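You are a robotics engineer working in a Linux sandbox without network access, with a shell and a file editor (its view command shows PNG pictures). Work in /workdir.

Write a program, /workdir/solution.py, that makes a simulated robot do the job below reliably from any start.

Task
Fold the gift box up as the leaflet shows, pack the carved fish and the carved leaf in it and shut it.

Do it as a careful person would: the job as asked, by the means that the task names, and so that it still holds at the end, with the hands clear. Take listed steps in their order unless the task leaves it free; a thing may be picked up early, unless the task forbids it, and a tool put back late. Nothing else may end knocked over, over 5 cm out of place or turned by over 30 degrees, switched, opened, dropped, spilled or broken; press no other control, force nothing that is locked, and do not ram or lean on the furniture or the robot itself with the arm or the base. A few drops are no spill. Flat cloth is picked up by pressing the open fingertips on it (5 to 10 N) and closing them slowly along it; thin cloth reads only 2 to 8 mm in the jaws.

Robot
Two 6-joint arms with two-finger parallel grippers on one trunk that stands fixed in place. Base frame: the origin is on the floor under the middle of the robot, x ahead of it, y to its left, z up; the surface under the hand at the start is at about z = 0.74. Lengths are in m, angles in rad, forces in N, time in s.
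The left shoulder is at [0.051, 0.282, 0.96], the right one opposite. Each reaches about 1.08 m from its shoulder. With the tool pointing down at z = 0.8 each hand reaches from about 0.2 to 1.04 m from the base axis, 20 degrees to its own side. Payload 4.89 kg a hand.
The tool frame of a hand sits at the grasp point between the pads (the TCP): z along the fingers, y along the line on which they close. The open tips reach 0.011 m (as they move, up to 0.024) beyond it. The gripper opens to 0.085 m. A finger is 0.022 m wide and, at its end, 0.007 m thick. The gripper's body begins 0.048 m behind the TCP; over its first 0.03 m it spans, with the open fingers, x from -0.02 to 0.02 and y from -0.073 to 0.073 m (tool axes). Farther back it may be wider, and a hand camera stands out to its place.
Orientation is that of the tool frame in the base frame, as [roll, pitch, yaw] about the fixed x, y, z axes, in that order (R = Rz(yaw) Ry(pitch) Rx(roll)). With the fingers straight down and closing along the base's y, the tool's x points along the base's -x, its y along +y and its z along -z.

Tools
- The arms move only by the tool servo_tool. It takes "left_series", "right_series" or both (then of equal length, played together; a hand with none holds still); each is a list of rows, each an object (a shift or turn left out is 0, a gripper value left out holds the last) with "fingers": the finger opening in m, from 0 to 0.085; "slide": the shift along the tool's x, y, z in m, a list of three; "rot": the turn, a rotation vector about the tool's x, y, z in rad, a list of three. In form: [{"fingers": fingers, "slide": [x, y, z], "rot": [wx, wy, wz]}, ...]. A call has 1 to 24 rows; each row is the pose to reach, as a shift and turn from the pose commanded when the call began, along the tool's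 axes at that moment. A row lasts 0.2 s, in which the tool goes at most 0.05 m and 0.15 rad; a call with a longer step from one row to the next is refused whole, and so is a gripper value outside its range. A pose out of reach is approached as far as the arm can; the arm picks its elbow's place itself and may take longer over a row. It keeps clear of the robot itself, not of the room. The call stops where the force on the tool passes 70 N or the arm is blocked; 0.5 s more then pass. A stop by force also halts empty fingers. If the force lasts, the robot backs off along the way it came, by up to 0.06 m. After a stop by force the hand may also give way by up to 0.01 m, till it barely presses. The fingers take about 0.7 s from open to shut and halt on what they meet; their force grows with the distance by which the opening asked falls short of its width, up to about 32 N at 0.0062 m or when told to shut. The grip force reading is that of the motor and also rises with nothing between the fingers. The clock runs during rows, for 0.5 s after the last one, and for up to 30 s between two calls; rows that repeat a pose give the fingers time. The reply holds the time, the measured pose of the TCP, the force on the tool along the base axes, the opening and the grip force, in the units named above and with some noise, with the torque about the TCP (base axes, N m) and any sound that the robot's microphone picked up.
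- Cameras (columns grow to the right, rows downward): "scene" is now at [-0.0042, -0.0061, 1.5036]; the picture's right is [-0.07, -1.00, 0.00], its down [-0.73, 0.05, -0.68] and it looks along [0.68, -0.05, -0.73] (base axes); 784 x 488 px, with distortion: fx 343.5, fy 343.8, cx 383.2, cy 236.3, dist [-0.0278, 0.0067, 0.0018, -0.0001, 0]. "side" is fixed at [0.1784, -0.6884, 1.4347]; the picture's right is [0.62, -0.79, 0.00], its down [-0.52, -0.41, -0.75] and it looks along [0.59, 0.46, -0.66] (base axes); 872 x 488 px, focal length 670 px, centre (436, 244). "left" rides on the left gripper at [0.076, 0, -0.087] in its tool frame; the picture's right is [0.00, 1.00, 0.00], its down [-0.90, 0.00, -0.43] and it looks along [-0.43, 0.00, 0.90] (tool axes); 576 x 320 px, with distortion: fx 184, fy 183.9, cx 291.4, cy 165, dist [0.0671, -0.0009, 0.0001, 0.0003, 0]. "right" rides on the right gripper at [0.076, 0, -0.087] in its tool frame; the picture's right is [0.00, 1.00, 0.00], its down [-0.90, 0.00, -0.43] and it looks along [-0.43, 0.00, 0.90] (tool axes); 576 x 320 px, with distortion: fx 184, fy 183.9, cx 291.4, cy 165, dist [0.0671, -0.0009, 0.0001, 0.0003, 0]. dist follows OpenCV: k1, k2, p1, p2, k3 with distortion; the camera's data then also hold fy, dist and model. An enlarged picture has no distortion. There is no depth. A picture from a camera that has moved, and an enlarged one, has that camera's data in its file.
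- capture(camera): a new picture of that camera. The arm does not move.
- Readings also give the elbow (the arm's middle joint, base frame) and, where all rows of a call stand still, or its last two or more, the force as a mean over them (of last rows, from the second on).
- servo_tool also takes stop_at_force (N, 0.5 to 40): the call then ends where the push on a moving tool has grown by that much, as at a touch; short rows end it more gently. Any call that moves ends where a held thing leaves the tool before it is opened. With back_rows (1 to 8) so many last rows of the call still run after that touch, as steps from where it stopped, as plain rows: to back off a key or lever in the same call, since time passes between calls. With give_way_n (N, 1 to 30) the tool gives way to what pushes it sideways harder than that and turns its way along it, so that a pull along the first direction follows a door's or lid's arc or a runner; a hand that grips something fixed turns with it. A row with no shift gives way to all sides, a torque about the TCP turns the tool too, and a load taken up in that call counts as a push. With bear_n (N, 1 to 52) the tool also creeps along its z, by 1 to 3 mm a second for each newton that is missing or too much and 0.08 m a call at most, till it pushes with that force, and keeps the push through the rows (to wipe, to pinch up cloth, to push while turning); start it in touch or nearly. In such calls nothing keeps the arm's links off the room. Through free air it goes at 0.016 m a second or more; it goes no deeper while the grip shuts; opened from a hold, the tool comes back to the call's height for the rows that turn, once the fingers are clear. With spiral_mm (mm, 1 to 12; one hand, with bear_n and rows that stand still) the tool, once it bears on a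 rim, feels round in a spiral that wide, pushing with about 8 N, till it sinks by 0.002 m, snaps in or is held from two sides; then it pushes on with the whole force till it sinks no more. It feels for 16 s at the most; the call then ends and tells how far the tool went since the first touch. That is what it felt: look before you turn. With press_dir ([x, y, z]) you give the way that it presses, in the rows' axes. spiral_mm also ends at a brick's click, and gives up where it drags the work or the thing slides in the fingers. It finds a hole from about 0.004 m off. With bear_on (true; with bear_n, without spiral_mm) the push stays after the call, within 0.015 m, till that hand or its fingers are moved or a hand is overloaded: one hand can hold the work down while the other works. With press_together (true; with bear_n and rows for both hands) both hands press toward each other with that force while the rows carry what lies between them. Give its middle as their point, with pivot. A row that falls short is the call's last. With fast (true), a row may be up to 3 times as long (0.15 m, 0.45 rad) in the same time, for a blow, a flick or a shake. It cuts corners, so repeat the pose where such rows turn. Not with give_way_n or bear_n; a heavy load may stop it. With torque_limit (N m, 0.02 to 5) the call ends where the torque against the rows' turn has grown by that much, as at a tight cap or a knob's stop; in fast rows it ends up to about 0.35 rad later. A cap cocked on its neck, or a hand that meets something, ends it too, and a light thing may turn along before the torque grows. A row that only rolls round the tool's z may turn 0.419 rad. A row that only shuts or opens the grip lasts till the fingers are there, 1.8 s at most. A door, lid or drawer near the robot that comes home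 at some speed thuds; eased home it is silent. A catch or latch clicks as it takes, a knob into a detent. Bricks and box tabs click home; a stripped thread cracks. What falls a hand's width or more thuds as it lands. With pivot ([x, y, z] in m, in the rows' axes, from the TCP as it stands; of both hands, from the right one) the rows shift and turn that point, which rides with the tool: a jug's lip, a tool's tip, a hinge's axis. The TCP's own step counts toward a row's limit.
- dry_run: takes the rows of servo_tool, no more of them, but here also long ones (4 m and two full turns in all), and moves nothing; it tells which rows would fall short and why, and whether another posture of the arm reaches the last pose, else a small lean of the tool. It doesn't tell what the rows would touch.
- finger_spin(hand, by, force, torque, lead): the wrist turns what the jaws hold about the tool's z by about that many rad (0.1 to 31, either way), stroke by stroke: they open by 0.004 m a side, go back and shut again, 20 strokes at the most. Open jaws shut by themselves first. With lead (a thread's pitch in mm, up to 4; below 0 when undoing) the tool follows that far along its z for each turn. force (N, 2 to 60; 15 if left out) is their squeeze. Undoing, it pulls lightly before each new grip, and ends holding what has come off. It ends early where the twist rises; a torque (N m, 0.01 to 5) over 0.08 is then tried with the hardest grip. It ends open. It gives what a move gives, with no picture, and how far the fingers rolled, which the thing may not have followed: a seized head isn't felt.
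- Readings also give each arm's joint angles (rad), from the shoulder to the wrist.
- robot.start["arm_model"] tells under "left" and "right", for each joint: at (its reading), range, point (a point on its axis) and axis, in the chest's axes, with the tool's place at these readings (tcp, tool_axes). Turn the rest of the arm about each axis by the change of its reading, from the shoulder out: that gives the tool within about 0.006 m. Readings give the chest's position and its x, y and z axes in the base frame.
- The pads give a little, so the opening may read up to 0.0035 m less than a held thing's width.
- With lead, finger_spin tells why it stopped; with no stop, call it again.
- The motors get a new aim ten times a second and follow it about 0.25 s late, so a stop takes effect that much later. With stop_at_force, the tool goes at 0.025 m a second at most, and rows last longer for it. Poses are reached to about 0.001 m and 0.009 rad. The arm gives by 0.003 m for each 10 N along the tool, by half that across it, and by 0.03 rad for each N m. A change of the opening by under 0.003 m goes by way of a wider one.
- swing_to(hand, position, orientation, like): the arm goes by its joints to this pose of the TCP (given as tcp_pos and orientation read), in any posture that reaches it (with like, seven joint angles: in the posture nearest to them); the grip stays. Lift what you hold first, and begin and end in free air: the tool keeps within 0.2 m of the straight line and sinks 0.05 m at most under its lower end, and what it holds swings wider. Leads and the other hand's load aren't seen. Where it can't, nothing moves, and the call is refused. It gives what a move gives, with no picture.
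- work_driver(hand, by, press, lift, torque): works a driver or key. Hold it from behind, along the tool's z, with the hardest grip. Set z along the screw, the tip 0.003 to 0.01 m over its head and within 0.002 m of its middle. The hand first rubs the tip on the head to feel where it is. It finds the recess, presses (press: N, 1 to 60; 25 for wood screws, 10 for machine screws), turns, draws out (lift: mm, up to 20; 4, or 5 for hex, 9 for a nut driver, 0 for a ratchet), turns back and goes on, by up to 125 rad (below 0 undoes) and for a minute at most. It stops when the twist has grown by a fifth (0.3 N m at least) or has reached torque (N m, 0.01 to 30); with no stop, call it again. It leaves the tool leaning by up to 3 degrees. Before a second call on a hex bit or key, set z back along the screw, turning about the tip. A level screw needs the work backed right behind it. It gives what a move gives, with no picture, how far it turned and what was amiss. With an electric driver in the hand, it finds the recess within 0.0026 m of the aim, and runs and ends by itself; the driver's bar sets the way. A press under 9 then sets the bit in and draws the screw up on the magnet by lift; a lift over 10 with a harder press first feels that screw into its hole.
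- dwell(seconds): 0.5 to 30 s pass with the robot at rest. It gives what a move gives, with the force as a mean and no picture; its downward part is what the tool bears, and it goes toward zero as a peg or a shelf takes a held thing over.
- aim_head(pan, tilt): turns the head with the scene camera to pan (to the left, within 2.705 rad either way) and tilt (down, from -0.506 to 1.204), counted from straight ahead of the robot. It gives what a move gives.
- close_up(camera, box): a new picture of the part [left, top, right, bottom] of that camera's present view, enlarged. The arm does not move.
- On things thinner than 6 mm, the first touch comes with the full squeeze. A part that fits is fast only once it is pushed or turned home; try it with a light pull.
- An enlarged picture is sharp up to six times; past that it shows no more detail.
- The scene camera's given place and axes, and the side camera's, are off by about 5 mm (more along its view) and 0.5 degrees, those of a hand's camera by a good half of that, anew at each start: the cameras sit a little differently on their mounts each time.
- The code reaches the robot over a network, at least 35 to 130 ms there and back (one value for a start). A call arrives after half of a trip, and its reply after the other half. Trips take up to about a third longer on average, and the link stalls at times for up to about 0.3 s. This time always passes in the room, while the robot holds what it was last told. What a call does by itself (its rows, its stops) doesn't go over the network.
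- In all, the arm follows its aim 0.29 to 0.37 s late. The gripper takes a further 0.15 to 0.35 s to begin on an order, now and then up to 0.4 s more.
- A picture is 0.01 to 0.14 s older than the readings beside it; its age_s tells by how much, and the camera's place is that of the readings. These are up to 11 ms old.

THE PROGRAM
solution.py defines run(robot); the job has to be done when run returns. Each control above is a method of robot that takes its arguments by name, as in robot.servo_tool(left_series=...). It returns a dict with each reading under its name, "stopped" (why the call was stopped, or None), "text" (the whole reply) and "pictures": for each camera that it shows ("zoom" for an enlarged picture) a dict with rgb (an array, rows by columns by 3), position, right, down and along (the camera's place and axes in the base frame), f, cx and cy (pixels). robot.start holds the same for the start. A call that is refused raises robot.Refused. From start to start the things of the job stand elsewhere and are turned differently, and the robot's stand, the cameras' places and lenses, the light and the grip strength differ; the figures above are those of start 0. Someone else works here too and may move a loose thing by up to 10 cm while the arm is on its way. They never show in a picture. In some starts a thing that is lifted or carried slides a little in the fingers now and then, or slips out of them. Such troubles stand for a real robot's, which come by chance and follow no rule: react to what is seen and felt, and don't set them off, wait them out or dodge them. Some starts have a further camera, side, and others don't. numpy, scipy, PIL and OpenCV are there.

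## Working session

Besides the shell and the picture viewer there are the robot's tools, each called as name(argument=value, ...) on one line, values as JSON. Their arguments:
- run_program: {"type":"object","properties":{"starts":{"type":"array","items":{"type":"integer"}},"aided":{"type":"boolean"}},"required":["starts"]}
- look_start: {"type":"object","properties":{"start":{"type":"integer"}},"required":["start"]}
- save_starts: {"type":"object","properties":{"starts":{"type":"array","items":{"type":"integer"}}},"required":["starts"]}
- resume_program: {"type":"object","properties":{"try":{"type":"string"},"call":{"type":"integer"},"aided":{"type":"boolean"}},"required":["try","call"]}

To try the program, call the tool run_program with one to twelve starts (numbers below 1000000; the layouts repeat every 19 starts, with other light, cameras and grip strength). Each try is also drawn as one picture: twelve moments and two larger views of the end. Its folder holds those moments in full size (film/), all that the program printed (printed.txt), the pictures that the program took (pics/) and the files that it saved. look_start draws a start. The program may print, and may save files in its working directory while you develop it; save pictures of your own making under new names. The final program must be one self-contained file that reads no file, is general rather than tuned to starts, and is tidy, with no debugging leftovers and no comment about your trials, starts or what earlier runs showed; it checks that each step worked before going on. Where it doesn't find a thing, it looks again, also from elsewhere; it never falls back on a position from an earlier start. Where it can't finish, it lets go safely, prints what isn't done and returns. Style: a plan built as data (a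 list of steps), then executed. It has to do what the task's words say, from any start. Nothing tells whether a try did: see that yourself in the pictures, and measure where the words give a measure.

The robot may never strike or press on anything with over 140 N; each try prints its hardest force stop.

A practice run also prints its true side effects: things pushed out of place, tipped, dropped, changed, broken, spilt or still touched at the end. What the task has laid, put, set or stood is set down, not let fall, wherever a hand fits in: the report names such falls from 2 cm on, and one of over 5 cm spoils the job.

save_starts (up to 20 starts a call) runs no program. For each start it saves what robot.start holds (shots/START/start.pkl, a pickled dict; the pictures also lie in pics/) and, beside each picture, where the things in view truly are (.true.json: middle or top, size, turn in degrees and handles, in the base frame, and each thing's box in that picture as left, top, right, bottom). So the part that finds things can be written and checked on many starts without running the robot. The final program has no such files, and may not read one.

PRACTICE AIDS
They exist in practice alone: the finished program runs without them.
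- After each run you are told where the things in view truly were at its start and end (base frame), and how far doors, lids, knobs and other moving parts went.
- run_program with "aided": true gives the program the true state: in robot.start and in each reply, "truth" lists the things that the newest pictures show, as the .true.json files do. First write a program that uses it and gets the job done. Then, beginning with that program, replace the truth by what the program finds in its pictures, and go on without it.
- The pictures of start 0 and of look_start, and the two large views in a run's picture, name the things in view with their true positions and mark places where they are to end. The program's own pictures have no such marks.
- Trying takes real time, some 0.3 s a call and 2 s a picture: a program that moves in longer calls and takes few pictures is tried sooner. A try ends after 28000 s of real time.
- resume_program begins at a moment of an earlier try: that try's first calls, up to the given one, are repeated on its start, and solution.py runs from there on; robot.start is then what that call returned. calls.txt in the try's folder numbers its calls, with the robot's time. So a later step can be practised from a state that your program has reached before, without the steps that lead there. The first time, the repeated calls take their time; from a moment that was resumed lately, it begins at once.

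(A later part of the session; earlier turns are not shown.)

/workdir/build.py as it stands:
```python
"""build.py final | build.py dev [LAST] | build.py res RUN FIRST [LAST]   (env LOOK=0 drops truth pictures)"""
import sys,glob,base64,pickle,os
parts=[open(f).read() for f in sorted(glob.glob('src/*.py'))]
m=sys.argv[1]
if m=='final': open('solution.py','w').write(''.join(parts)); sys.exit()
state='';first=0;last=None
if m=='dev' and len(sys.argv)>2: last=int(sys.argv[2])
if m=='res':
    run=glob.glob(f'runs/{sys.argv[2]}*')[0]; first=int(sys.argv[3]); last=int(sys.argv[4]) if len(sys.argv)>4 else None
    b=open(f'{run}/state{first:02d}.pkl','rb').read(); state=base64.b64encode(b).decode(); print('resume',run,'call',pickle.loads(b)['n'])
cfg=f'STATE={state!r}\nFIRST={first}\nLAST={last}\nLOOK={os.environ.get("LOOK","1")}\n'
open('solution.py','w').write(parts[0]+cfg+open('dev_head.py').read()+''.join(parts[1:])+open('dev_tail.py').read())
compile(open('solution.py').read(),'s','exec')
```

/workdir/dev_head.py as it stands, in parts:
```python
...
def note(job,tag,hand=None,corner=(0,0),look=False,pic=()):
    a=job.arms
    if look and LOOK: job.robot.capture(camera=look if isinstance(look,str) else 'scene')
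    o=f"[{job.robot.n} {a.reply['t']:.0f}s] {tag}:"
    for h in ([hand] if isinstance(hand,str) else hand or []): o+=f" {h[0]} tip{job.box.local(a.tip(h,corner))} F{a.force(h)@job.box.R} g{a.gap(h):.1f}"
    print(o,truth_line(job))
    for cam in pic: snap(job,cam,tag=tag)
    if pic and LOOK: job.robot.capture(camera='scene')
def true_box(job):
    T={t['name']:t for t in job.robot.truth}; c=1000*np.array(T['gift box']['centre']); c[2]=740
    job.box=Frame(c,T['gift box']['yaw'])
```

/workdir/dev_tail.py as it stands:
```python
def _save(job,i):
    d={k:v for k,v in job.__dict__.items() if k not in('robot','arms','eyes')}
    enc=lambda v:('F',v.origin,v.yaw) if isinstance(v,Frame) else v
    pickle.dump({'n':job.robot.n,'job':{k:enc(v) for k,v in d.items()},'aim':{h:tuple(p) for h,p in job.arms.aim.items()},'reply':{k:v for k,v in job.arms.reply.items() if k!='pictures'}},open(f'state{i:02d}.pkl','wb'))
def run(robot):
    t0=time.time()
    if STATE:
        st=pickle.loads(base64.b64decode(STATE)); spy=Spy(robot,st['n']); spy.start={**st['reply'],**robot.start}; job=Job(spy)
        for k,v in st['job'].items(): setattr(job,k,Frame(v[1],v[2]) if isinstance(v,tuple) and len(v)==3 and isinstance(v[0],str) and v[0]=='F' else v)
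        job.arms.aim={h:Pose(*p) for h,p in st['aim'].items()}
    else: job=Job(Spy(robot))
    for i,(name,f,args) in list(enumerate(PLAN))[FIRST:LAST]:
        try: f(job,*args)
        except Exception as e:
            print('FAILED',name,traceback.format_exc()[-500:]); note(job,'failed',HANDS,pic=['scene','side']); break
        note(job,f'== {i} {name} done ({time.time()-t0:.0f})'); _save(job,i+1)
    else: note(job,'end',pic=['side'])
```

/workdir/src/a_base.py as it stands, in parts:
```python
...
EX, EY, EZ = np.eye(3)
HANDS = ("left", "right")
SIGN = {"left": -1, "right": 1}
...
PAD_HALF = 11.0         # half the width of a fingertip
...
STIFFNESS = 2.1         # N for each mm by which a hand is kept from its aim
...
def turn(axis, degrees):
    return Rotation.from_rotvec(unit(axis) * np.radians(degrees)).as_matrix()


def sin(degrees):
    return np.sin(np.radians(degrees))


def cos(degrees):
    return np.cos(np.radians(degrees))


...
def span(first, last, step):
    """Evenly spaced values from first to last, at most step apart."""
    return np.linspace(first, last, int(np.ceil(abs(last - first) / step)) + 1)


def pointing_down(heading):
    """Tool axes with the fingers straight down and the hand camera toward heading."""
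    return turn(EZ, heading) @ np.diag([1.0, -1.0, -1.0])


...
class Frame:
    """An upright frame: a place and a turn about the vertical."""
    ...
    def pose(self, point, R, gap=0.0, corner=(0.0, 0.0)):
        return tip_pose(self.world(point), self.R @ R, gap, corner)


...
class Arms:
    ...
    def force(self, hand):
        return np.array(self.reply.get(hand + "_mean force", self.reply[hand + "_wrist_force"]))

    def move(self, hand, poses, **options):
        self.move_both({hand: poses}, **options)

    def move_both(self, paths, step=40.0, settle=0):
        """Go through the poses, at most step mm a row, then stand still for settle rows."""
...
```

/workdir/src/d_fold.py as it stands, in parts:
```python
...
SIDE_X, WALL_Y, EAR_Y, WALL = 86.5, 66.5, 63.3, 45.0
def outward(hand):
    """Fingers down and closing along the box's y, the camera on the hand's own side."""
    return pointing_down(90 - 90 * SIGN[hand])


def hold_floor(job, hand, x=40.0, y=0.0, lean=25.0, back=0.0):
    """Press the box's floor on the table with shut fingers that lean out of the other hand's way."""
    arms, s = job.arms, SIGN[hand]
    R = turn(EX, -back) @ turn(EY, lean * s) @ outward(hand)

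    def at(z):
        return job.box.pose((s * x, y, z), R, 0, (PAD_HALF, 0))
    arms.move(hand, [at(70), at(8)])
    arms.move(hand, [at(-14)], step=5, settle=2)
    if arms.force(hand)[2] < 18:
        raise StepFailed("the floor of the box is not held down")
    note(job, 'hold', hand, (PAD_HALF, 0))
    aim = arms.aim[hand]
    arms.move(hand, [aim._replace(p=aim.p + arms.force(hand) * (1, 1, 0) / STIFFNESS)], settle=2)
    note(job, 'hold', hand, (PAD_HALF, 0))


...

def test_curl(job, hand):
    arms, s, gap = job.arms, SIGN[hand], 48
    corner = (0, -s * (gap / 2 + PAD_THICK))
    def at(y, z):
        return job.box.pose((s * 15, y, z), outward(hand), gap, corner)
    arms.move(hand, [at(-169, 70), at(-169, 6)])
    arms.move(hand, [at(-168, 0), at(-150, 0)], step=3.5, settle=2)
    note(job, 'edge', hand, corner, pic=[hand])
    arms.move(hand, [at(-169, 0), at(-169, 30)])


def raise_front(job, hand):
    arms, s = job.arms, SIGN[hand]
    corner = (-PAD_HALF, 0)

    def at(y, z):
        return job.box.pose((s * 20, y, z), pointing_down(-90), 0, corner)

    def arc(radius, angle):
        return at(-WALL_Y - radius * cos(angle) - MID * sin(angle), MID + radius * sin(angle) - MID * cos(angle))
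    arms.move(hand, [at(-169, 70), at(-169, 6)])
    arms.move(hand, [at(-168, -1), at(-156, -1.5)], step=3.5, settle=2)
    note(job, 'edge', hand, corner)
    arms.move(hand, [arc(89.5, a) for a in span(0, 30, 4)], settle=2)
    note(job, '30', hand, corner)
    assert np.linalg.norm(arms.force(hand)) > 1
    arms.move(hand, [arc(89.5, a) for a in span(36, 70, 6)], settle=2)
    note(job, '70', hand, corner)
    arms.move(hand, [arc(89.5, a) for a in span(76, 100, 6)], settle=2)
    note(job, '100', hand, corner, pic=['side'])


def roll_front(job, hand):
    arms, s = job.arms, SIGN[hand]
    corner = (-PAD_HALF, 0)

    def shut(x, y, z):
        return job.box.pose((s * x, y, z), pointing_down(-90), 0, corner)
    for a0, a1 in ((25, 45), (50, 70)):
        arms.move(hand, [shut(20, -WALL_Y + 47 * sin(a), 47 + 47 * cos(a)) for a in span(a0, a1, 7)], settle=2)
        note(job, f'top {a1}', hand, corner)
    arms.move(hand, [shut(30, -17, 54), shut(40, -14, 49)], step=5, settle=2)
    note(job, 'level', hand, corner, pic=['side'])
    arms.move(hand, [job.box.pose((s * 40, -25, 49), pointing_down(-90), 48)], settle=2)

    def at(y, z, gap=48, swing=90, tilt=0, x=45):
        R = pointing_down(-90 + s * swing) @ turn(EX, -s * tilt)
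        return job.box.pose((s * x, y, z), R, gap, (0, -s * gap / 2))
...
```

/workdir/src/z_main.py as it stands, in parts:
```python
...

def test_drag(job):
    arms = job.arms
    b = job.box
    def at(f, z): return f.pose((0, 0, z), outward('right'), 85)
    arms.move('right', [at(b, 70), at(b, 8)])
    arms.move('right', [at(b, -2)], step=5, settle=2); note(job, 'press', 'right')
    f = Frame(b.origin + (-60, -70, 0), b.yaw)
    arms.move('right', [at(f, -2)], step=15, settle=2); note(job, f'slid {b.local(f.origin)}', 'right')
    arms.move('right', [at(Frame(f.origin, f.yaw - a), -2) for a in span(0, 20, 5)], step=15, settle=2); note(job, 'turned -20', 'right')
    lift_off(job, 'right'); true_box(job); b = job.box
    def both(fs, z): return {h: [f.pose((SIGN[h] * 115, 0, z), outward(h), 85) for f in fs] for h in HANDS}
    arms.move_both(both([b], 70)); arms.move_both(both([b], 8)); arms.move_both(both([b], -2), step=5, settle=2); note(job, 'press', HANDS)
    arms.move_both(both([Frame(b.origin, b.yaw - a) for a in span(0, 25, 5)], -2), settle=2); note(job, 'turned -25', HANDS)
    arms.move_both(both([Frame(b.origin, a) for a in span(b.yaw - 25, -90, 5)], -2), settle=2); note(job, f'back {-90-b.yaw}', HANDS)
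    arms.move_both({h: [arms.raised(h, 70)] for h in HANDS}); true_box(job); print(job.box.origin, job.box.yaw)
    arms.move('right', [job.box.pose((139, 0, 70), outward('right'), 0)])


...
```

resume_program(try="runs/010_start18", call=58, aided=true)

```text
start 18: the program ran to its end; ended at 173 s after 38 calls; force stops 0; side effects: gift box is still touched; picture: runs/011_start18/film.png
truly, at the start (base frame, m): gift box middle [0.725, 0.017, 0.741], turned -83.0 degrees; carved fish middle [0.627, 0.278, 0.758], turned -104.0 degrees; gift box inside top [0.726, 0.018, 0.743], turned -83.0 degrees; carved leaf middle [0.709, 0.258, 0.758], turned -104.0 degrees; order board middle [0.668, 0.267, 0.744], turned -104.0 degrees; duster middle [0.686, 0.499, 0.758], its own corners [[0.747, 0.561, 0.741], [0.788, 0.443, 0.753], [0.56, 0.438, 0.741], [0.644, 0.606, 0.741]], 34% lying open; gift box left side middle [0.711, 0.126, 0.741], turned to 0.0 degrees (shut 90.0, open 0.0); gift box right front ear middle [0.647, -0.102, 0.741], turned to -0.0 degrees (shut 90.0, open 0.0); orange t-shirt middle [0.891, 0.477, 0.783], its own corners (two of the hem, then the upper outer ends) [[0.9, 0.383, 0.744], [0.874, 0.487, 0.742], [1.019, 0.397, 0.752], [0.825, 0.412, 0.741]], the middle of its top edge [0.924, 0.587, 0.744], 12% lying open; gift box left front ear middle [0.62, 0.114, 0.741], turned to -0.0 degrees (shut 90.0, open 0.0); gift box inner wall middle [0.585, 0.0, 0.741], turned to 0.0 degrees (shut 90.0, open 0.0); gift box wall top middle [0.61, 0.003, 0.741], turned to -0.0 degrees (shut 90.0, open 0.0); gift box left back ear middle [0.799, 0.136, 0.741], turned to 0.0 degrees (shut 90.0, open 0.0); gift box front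 wall middle [0.636, 0.006, 0.741], turned to -0.0 degrees (shut 90.0, open 0.0); gift box right side middle [0.738, -0.091, 0.741], turned to 0.0 degrees (shut 90.0, open 0.0); gift box left lid wing middle [0.887, 0.137, 0.741], turned to 0.0 degrees (shut 90.0, open 0.0)
truly, at the end (base frame, m): gift box middle [0.696, -0.036, 0.741], turned -86.0 degrees; carved fish middle [0.627, 0.278, 0.758], turned -104.0 degrees; gift box inside top [0.697, -0.036, 0.743], turned -86.0 degrees; carved leaf middle [0.709, 0.258, 0.758], turned -104.0 degrees; gift box back wall middle [0.785, -0.03, 0.741], turned to 0.2 degrees (shut 90.0, open 0.0); gift box left back ear middle [0.761, 0.04, 0.771], turned to 73.7 degrees (shut 90.0, open 0.0); gift box right back ear middle [0.763, -0.103, 0.772], turned to 90.4 degrees (shut 90.0, open 0.0); gift box right front ear middle [0.636, -0.108, 0.773], turned to 87.7 degrees (shut 90.0, open 0.0); gift box left side middle [0.69, 0.058, 0.763], turned to 70.3 degrees (shut 90.0, open 0.0); gift box right side middle [0.702, -0.131, 0.762], turned to 67.7 degrees (shut 90.0, open 0.0); gift box left front ear middle [0.626, 0.027, 0.772], turned to 84.8 degrees (shut 90.0, open 0.0); gift box front wall middle [0.607, -0.041, 0.742], turned to 0.0 degrees (shut 90.0, open 0.0); gift box lid middle [0.869, -0.024, 0.742], turned to -0.1 degrees (shut 90.0, open 0.0); gift box wall top middle [0.581, -0.043, 0.742], turned to 3.6 degrees (shut 90.0, open 0.0); gift box inner wall middle [0.555, -0.045, 0.743], turned to -1.5 degrees (shut 90.0, open 0.0); gift box left lid wing middle [0.865, 0.074, 0.742], turned to 0.0 degrees (shut 90.0, open 0.0)
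truly, parts that move: gift box left side turns from 90 (shut) to 0 (open) degrees: 0 at the start, 0 to 70.9 on the way, 70.3 at the end; gift box right front ear turns from 90 (shut) to 0 (open) degrees: -0 at the start, -0.5 to 161.3 on the way, 87.7 at the end; gift box left front ear turns from 90 (shut) to 0 (open) degrees: -0 at the start, -0 to 84.9 on the way, 84.8 at the end; gift box inner wall turns from 90 (shut) to 0 (open) degrees: 0 at the start, -1.5 to 14.2 on the way, -1.5 at the end; gift box wall top turns from 90 (shut) to 0 (open) degrees: -0 at the start, -0 to 20.4 on the way, 3.6 at the end; gift box left back ear turns from 90 (shut) to 0 (open) degrees: 0 at the start, 0 to 91.3 on the way, 73.7 at the end; gift box front wall turns from 90 (shut) to 0 (open) degrees: -0 at the start, -0 to 12 on the way, 0 at the end; gift box right side turns from 90 (shut) to 0 (open) degrees: 0 at the start, 0 to 89.6 on the way, 67.7 at the end
```

```bash
/workdir/L 3 600; head -3 /workdir/runs/010*/calls.txt
```

```text
14:17:34
runs/011_start18
[59 122s] == 14 lift done (2): box[0 1 2] 0/0 LS70 RS68 LFE85 RFE88 LBE74 RBE90
[59 122s] == 15 find done (2): box[0 0 2] 0/0 LS70 RS68 LFE85 RFE88 LBE74 RBE90
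[61 126s] hold: l tip[-4.2 40.   2.2] F[-3.4 -8.2 30.6] g0.4 box[0 1 1] 0/0 LS70 RS68 LFE85 RFE88 LBE74 RBE90
[62 127s] hold: l tip[-4.3 40.1  2.2] F[ 2.3  3.2 28.9] g0.4 box[0 1 1] 0/0 LS70 RS68 LFE85 RFE88 LBE74 RBE90
[62 127s] == 16 hold done (8): box[0 1 1] 0/0 LS70 RS68 LFE85 RFE88 LBE74 RBE90
[62 127s] == 17 find done (8): box[0 0 1] 0/0 LS70 RS68 LFE85 RFE88 LBE74 RBE90
[64 133s] edge: r tip[  14.8 -149.4    1.4] F[ 0.1 -1.3  2.1] g49.7 box[0 0 1] 0/0 LS70 RS68 LFE85 RFE88 LBE74 RBE90
[67 134s] == 18 curl done (19): box[0 0 1] 0/0 LS70 RS68 LFE85 RFE88 LBE74 RBE90
[69 140s] edge: r tip[  19.2 -161.6   -0.4] F[  1.4 -18.5   8.8] g0.2 box[0 0 1] 0/0 LS70 RS68 LFE85 RFE88 LBE74 RBE90
[70 143s] 30: r tip[  19.3 -146.6   44.4] F[ 0.2 -7.2  2.3] g0.2 box[0 0 1] 0/0 LS70 RS68 LFE85 RFE88 LBE74 RBE90 FW12 WT20 IW14
[71 146s] 70: r tip[ 19.4 -98.2  84.9] F[0.3 0.3 0.1] g0.2 box[0 0 1] 0/0 LS70 RS68 LFE85 RFE88 LBE74 RBE90 WT4 IW-2
[72 148s] 100: r tip[ 19.3 -52.   90.1] F[ 0.1 -0.2  0.1] g0.2 box[0 0 1] 0/0 LS70 RS68 LFE85 RFE88 LBE74 RBE90 WT4 IW-2
[75 148s] == 19 front done (47): box[0 0 1] 0/0 LS70 RS68 LFE85 RFE88 LBE74 RBE90 WT4 IW-2
[76 150s] top 45: r tip[ 19.6 -32.9  80.1] F[ 0.1  0.  -0. ] g0.2 box[0 0 1] 0/0 LS70 RS68 LFE85 RFE88 LBE74 RBE90 WT4 IW-2
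[77 152s] top 70: r tip[ 19.6 -22.   63. ] F[0.2 0.2 0. ] g0.2 box[0 0 1] 0/0 LS70 RS68 LFE85 RFE88 LBE74 RBE90 WT4 IW-2
[78 154s] level: r tip[ 38.7 -13.2  48.4] F[-0.2  0.1  0.4] g0.2 box[0 0 1] 0/0 LS70 RS68 LFE85 RFE88 LBE74 RBE90 WT4 IW-2
[82 160s] swung: r tip[ 44.6 -30.4  49.2] F[ 0.1 -0.1  0.1] g48.2 box[0 0 1] 0/0 LS70 RS68 LFE85 RFE88 LBE74 RBE90 WT4 IW-2
[85 162s] 34: r tip[ 45.1 -30.6  33. ] F[ 0.   0.1 -0. ] g47.8 box[0 0 1] 0/0 LS70 RS68 LFE85 RFE88 LBE74 RBE90 WT4 IW-2
[86 163s] narrow: r tip[ 44.7 -37.5  31.5] F[0.1 0.3 0. ] g31.2 box[0 0 1] 0/0 LS70 RS68 LFE85 RFE88 LBE74 RBE90 WT4 IW-2
[87 165s] down: r tip[ 44.5 -37.8  17.3] F[-0.1 -0.   0.1] g31.2 box[0 0 1] 0/0 LS70 RS68 LFE85 RFE88 LBE74 RBE90 WT4 IW-2
[90 167s] gap 22: r tip[ 44.5 -56.8  16.8] F[-0.  -0.   0.1] g21.6 box[0 0 1] 0/0 LS70 RS68 LFE85 RFE88 LBE74 RBE90 WT4 IW-2
[91 169s] gap 15: r tip[ 44.6 -60.2  16.3] F[ 0.1  0.1 -0.1] g15.1 box[0 0 1] 0/0 LS70 RS68 LFE85 RFE88 LBE74 RBE90 WT4 IW-2
[92 170s] gap 8: r tip[ 44.5 -61.8  16.6] F[0.1 0.1 0.2] g8.3 box[0 0 1] 0/0 LS70 RS68 LFE85 RFE89 LBE74 RBE90 WT4 IW-2
[94 173s] == 20 roll done (98): box[0 0 1] 0/0 LS70 RS68 LFE85 RFE88 LBE74 RBE90 WT4 IW-2
[94 173s] end: box[0 0 1] 0/0 LS70 RS68 LFE85 RFE88 LBE74 RBE90 WT4 IW-2
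1 3.6 s servo_tool
2 5.1 s servo_tool
3 7.6 s servo_tool
```

```bash
cd /workdir
python3 - <<'E'
s=open('src/d_fold.py').read()
a=s.index('def test_curl'); b=s.index('def roll_front')
s=s[:a]+'''def raise_front(job, hand):
    arms, s = job.arms, SIGN[hand]
    corner = (-PAD_HALF, 0)

    def arc(radius, angle, lean, depth):
        R = turn(EX, lean) @ pointing_down(-90)
        edge = np.array([s * 20, -WALL_Y - radius * cos(angle), radius * sin(angle)])
        return job.box.pose(edge + depth * R[:, 2], R, 0, corner)
    start = arc(104, 0, 30, 20)
    arms.move(hand, [start._replace(p=start.p + 90 * EZ), start])
    arms.move(hand, [arc(93, a, 30, 20) for a in span(0, 30, 5)], step=9, settle=2)
    note(job, '30', hand, corner)
    assert np.linalg.norm(arms.force(hand)) > 0.7
    arms.move(hand, [arc(93, a, np.interp(a, (30, 70), (30, 0)), 20) for a in span(36, 70, 7)], settle=2)
    note(job, '70', hand, corner)
    assert np.linalg.norm(arms.force(hand)) > 0.7
    arms.move(hand, [arc(93, a, 0, np.interp(a, (70, 95), (20, 12))) for a in span(76, 100, 6)], settle=2)
    note(job, '100', hand, corner, pic=['side'])


'''+s[b:]
s=s.replace("-WALL_Y + 47 * sin(a), 47 + 47 * cos(a)","-WALL_Y + 40 * sin(a), 47 + 40 * cos(a)")
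s=s.replace("(1, 1, 0) / STIFFNESS","(1, 1, 0) / 2.9")
open('src/d_fold.py','w').write(s)
s=open('src/z_main.py').read()
s=s[:s.index('def test_drag')]+'''def test_cage(job):
    arms, b = job.arms, job.box
    def both(fs, x, z): return {h: [f.pose((SIGN[h] * x, 25, z), outward(h), 50, (-PAD_HALF, 0)) for f in fs] for h in HANDS}
    f = Frame(b.origin + (0, -60, 0), b.yaw)
    arms.move('right', [b.pose((0, 0, z), outward('right'), 85) for z in (70, 8, 3, -2, -2)] + [f.pose((0, 0, z), outward('right'), 85) for z in (-2, -2, 50)], step=25)
    true_box(job); b = job.box
    arms.move_both(both([b], 140, 70)); arms.move_both(both([b], 140, 8)); arms.move_both(both([b], 140, 0.6), step=4); 
    arms.move_both(both([b], 130.3, 0.6), step=3, settle=2); note(job, 'caged', HANDS, (-11, 0))
    goal = Frame((650, -70, 740), -90)
    fs = [Frame(b.origin + k * (goal.origin - b.origin), b.yaw + k * (goal.yaw - b.yaw)) for k in span(0, 1, 0.15)]
    arms.move_both(both(fs, 130.3, 0.6), settle=2); job.box = goal; note(job, 'moved', HANDS, (-11, 0))
    arms.move_both({h: both([goal], 138, 0.6)[h] + both([goal], 138, 70)[h] for h in HANDS}, step=20)


PLAN = [
    ("find", true_box, ()),
    ("drag", test_cage, ()),
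    ("find", true_box, ()),
    ("hold", hold_floor, ("left",)),
    ("right side", raise_side, ("right",)),
    ("hold", hold_floor, ("right",)),
    ("lift", lift_off, ("left",)),
    ("find", true_box, ()),
    ("left side", raise_side, ("left",)),
    ("left back ear", fold_ear, ("left", 1, 0)),
    ("left front ear", fold_ear, ("left", -1, 14)),
    ("hold", hold_floor, ("left", 5, 40)),
    ("lift", lift_off, ("right",)),
    ("right back ear", fold_ear, ("right", 1, 0)),
    ("right front ear", fold_ear, ("right", -1, 14)),
    ("find", true_box, ()),
    ("front", raise_front, ("right",)),
    ("roll", roll_front, ("right",)),
]
'''
open('src/z_main.py','w').write(s)
E
python3 build.py dev
```

```text
(no output)
```

run_program(starts=[18], aided=true)

```text
start 18: the program ran to its end; ended at 153 s after 84 calls; force stops 0; side effects: gift box is still touched; picture: runs/012_start18/film.png
truly, at the start (base frame, m): gift box middle [0.725, 0.017, 0.741], turned -83.0 degrees; carved fish middle [0.627, 0.278, 0.758], turned -104.0 degrees; gift box inside top [0.726, 0.018, 0.743], turned -83.0 degrees; carved leaf middle [0.709, 0.258, 0.758], turned -104.0 degrees; order board middle [0.668, 0.267, 0.744], turned -104.0 degrees; duster middle [0.686, 0.499, 0.758], its own corners [[0.747, 0.561, 0.741], [0.788, 0.443, 0.753], [0.56, 0.438, 0.741], [0.644, 0.606, 0.741]], 34% lying open; gift box left side middle [0.711, 0.126, 0.741], turned to 0.0 degrees (shut 90.0, open 0.0); gift box right front ear middle [0.647, -0.102, 0.741], turned to -0.0 degrees (shut 90.0, open 0.0); orange t-shirt middle [0.891, 0.477, 0.783], its own corners (two of the hem, then the upper outer ends) [[0.9, 0.383, 0.744], [0.874, 0.487,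 0.742], [1.019, 0.397, 0.752], [0.825, 0.412, 0.741]], the middle of its top edge [0.924, 0.587, 0.744], 12% lying open; gift box left front ear middle [0.62, 0.114, 0.741], turned to -0.0 degrees (shut 90.0, open 0.0); gift box inner wall middle [0.585, 0.0, 0.741], turned to 0.0 degrees (shut 90.0, open 0.0); gift box wall top middle [0.61, 0.003, 0.741], turned to -0.0 degrees (shut 90.0, open 0.0); gift box left back ear middle [0.799, 0.136, 0.741], turned to 0.0 degrees (shut 90.0, open 0.0); gift box front wall middle [0.636, 0.006, 0.741], turned to -0.0 degrees (shut 90.0, open 0.0); gift box right side middle [0.738, -0.091, 0.741], turned to 0.0 degrees (shut 90.0, open 0.0); gift box left lid wing middle [0.887, 0.137, 0.741], turned to 0.0 degrees (shut 90.0, open 0.0)
truly, at the end (base frame, m): gift box middle [0.664, -0.069, 0.741], turned -84.0 degrees; carved fish middle [0.627, 0.278, 0.758], turned -104.0 degrees; gift box inside top [0.665, -0.069, 0.743], turned -84.0 degrees; carved leaf middle [0.709, 0.258, 0.758], turned -104.0 degrees; gift box back wall middle [0.752, -0.06, 0.741], turned to 0.3 degrees (shut 90.0, open 0.0); gift box inner wall middle [0.596, -0.076, 0.812], turned to -39.1 degrees (shut 90.0, open 0.0); gift box wall top middle [0.606, -0.075, 0.789], turned to -1.3 degrees (shut 90.0, open 0.0); gift box front wall middle [0.602, -0.075, 0.764], turned to 100.9 degrees (shut 90.0, open 0.0); gift box left back ear middle [0.715, 0.042, 0.77], turned to 91.0 degrees (shut 90.0, open 0.0); gift box left side middle [0.653, 0.039, 0.745], turned to 8.7 degrees (shut 90.0, open 0.0); gift box right back ear middle [0.737, -0.167, 0.77], turned to 90.1 degrees (shut 90.0, open 0.0); gift box right front ear middle [0.604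, -0.18, 0.772], turned to 75.3 degrees (shut 90.0, open 0.0); gift box right side middle [0.675, -0.177, 0.745], turned to 8.8 degrees (shut 90.0, open 0.0); gift box lid middle [0.836, -0.052, 0.742], turned to -0.2 degrees (shut 90.0, open 0.0); gift box left front ear middle [0.583, 0.028, 0.772], turned to 75.7 degrees (shut 90.0, open 0.0); gift box left lid wing middle [0.829, 0.047, 0.742], turned to 0.0 degrees (shut 90.0, open 0.0)
truly, parts that move: gift box left side turns from 90 (shut) to 0 (open) degrees: 0 at the start, -0.1 to 134.8 on the way, 8.7 at the end; gift box right front ear turns from 90 (shut) to 0 (open) degrees: -0 at the start, -0.8 to 160.9 on the way, 75.3 at the end; gift box left front ear turns from 90 (shut) to 0 (open) degrees: -0 at the start, -1.2 to 160.9 on the way, 75.7 at the end; gift box inner wall turns from 90 (shut) to 0 (open) degrees: 0 at the start, -77.5 to 10.9 on the way, -39.1 at the end; gift box wall top turns from 90 (shut) to 0 (open) degrees: -0 at the start, -6.8 to 13 on the way, -1.3 at the end; gift box left back ear turns from 90 (shut) to 0 (open) degrees: 0 at the start, -1.2 to 172 on the way, 91 at the end; gift box front wall turns from 90 (shut) to 0 (open) degrees: -0 at the start, -0 to 146.7 on the way, 100.9 at the end; gift box right side turns from 90 (shut) to 0 (open) degrees: 0 at the start, -0.1 to 134.6 on the way, 8.8 at the end
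```

```bash
/workdir/L 3 600 | grep -v -E 'swept|pinched|find done|\] 30: . tip\[ ?-?8'
```

```text
14:24:45
runs/012_start18
[6 14s] caged: l tip[-131.    25.8    1.2] F[-2.8 -0.4 -0. ] g50.3 r tip[131.2  25.2   0.3] F[ 2.9  0.4 -0.1] g50.5 box[0 0 2] 0/0 
[7 17s] moved: l tip[-131.2   25.5    0.3] F[-5.1  0.5  0.8] g50.3 r tip[131.5  25.3   0.7] F[ 5.2 -0.6  0.2] g50.5 box[0 5 2] 0/0 
[8 18s] == 1 drag done (27): box[0 5 2] 0/0 
[10 22s] hold: l tip[-39.1   1.8   1.9] F[-3.3 -7.  32.1] g0.0 box[0 0 1] 0/0 
[11 24s] hold: l tip[-39.1   1.8   1.9] F[ 1.9 -0.6 31.2] g0.0 box[0 0 1] 0/0 
[11 24s] == 3 hold done (35): box[0 0 1] 0/0 
[13 28s] edge: r tip[130.1   0.2  -0.2] F[16.8 -0.8  2.5] g0.0 box[-1  0  1] 0/0 
[14 31s] 60: r tip[109.7   0.1  37.7] F[11.6 -2.  10.9] g0.0 box[-2  0  1] 0/0 RS57
[15 34s] 135: r tip[56.4  0.2 31.6] F[ 3.6 -0.7  1.3] g0.0 box[-2  0  1] 0/0 RS135
[16 36s] == 4 right side done (59): box[-2  0  1] 0/0 RS69
[18 40s] hold: r tip[40.1  0.2  2. ] F[  2.2 -11.6  36.8] g0.0 box[-2  0  1] 0/0 RS69
[19 41s] hold: r tip[40.1  0.2  2. ] F[-1.5 -0.6 34.9] g0.0 box[-2  0  1] 0/0 RS69
[19 41s] == 5 hold done (67): box[-2  0  1] 0/0 RS69
[20 44s] == 6 lift done (69): box[-2  0  1] 0/0 RS69
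[22 48s] edge: l tip[-130.7    1.    -0.2] F[-17.9  -2.1   6.7] g0.0 box[0 0 1] 0/0 RS69
[23 52s] 60: l tip[-108.     1.4   33.3] F[-7.6 -1.6  5.8] g0.0 box[1 1 1] 0/0 LS61 RS69
[24 55s] 135: l tip[-57.4   0.5  31.3] F[-3.4 -0.7  1.5] g0.0 box[1 1 1] 0/0 LS135 RS69
[25 56s] == 8 left side done (87): box[1 1 1] 0/0 LS69 RS69 LFE-1 LBE-1
[32 70s] == 9 left back ear done (102): box[1 1 1] 0/0 LS67 RS69 LFE-1 LBE91
[39 83s] == 10 left front ear done (117): box[1 1 1] 0/0 LS67 RS69 LFE88 LBE91
[41 89s] hold: l tip[-4.6 40.1  1.9] F[-3.3 -9.8 30.1] g0.0 box[1 1 1] 0/0 LS67 RS69 LFE88 LBE91
[42 90s] hold: l tip[-4.6 40.   1.9] F[-0.5 -1.7 28.9] g0.0 box[1 1 1] 0/0 LS67 RS69 LFE88 LBE91
[42 90s] == 11 hold done (125): box[1 1 1] 0/0 LS67 RS69 LFE88 LBE91
[43 92s] == 12 lift done (127): box[1 1 1] 0/0 LS67 RS69 LFE88 LBE91
[50 106s] == 13 right back ear done (144): box[1 1 1] 0/0 LS67 RS67 LFE88 LBE91 RBE90
[57 119s] == 14 right front ear done (161): box[1 1 1] 0/0 LS67 RS67 LFE88 RFE85 LBE91 RBE90
[59 123s] 30: r tip[  19.3 -136.3   29.7] F[ 0.1 -1.6 -1.3] g0.1 box[0 0 1] 0/0 LS67 RS67 LFE88 RFE85 LBE91 RBE90 FW23 WT9 IW8
[60 126s] 70: r tip[ 19.3 -98.6  68.1] F[ 0.2 -1.4 -0.6] g0.1 box[0 0 1] 0/0 LS67 RS67 LFE88 RFE85 LBE91 RBE90 FW63 WT9 IW8
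[61 128s] 100: r tip[ 20.  -49.4  80.3] F[ 0.  -2.6 -0.4] g0.1 box[0 0 1] 0/0 LS67 RS67 LFE110 RFE110 LBE91 RBE90 FW98 WT8 IW6
[63 128s] == 16 front done (177): box[0 0 1] 0/0 LS66 RS66 LFE110 RFE110 LBE91 RBE90 FW98 WT8 IW6
[64 130s] top 45: r tip[ 19.7 -37.6  77.1] F[-0.  -1.8  3.5] g0.1 box[0 0 1] 0/0 LS64 RS64 LFE125 RFE124 LBE91 RBE90 FW102 WT13 IW11
[65 132s] top 70: r tip[ 19.  -31.8  73. ] F[  3.4 -19.7  31.2] g0.1 box[0 0 1] 0/0 LS60 RS60 LFE153 RFE153 LBE91 RBE90 FW112 WT10 IW1
[66 134s] level: r tip[ 34.  -22.3  56.3] F[-10.9 -33.2  25.2] g0.1 box[3 7 1] 4/0 LS40 RS40 LFE159 RFE159 LBE91 RBE90 FW128 WT2 IW-22
[70 140s] swung: r tip[ 46.2 -30.3  50.8] F[ 5.6 -4.7  5.6] g48.7 box[0 8 1] 6/0 LS31 RS31 LFE143 RFE143 LBE91 RBE90 FW128 WT-5 IW-17
[73 142s] 34: r tip[ 45.7 -26.9  47.9] F[ 6.8 -6.  26.6] g50.6 box[0 8 1] 6/0 LS30 RS30 LFE148 RFE148 LBE91 RBE90 FW131 WT-6 IW-22
[74 143s] narrow: r tip[ 44.6 -34.   43.1] F[ 4.1 -1.8 23.9] g31.3 box[0 8 1] 6/0 LS29 RS29 LFE146 RFE146 LBE91 RBE90 FW131 WT-7 IW-22
[75 145s] down: r tip[ 44.4 -31.5  39.2] F[ 6.8 -7.2 45.7] g32.1 box[0 8 1] 6/0 LS22 RS22 LFE146 RFE146 LBE91 RBE90 FW136 WT-2 IW-34
[78 147s] gap 22: r tip[ 43.9 -49.5  33.3] F[ 3.8  2.6 33.6] g23.5 box[0 8 1] 6/0 LS9 RS9 LFE144 RFE144 LBE91 RBE90 FW141 WT-2 IW-45
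[79 149s] gap 15: r tip[ 44.9 -55.7  29.5] F[ 5.8 -2.3 27.9] g14.8 box[0 8 1] 6/0 LFE92 RFE92 LBE91 RBE90 FW144 WT3 IW-69
[80 150s] gap 8: r tip[ 45.4 -58.   27.3] F[ 6.7 -4.1 20.9] g6.9 box[0 8 1] 6/0 LFE92 RFE91 LBE91 RBE90 FW146 IW-78
[82 153s] == 17 roll done (220): box[0 8 1] 6/0 LS9 RS9 LFE92 RFE91 LBE91 RBE90 FW116 WT-1 IW-42
[82 153s] end: box[0 8 1] 6/0 LS9 RS9 LFE92 RFE91 LBE91 RBE90 FW116 WT-1 IW-42
```

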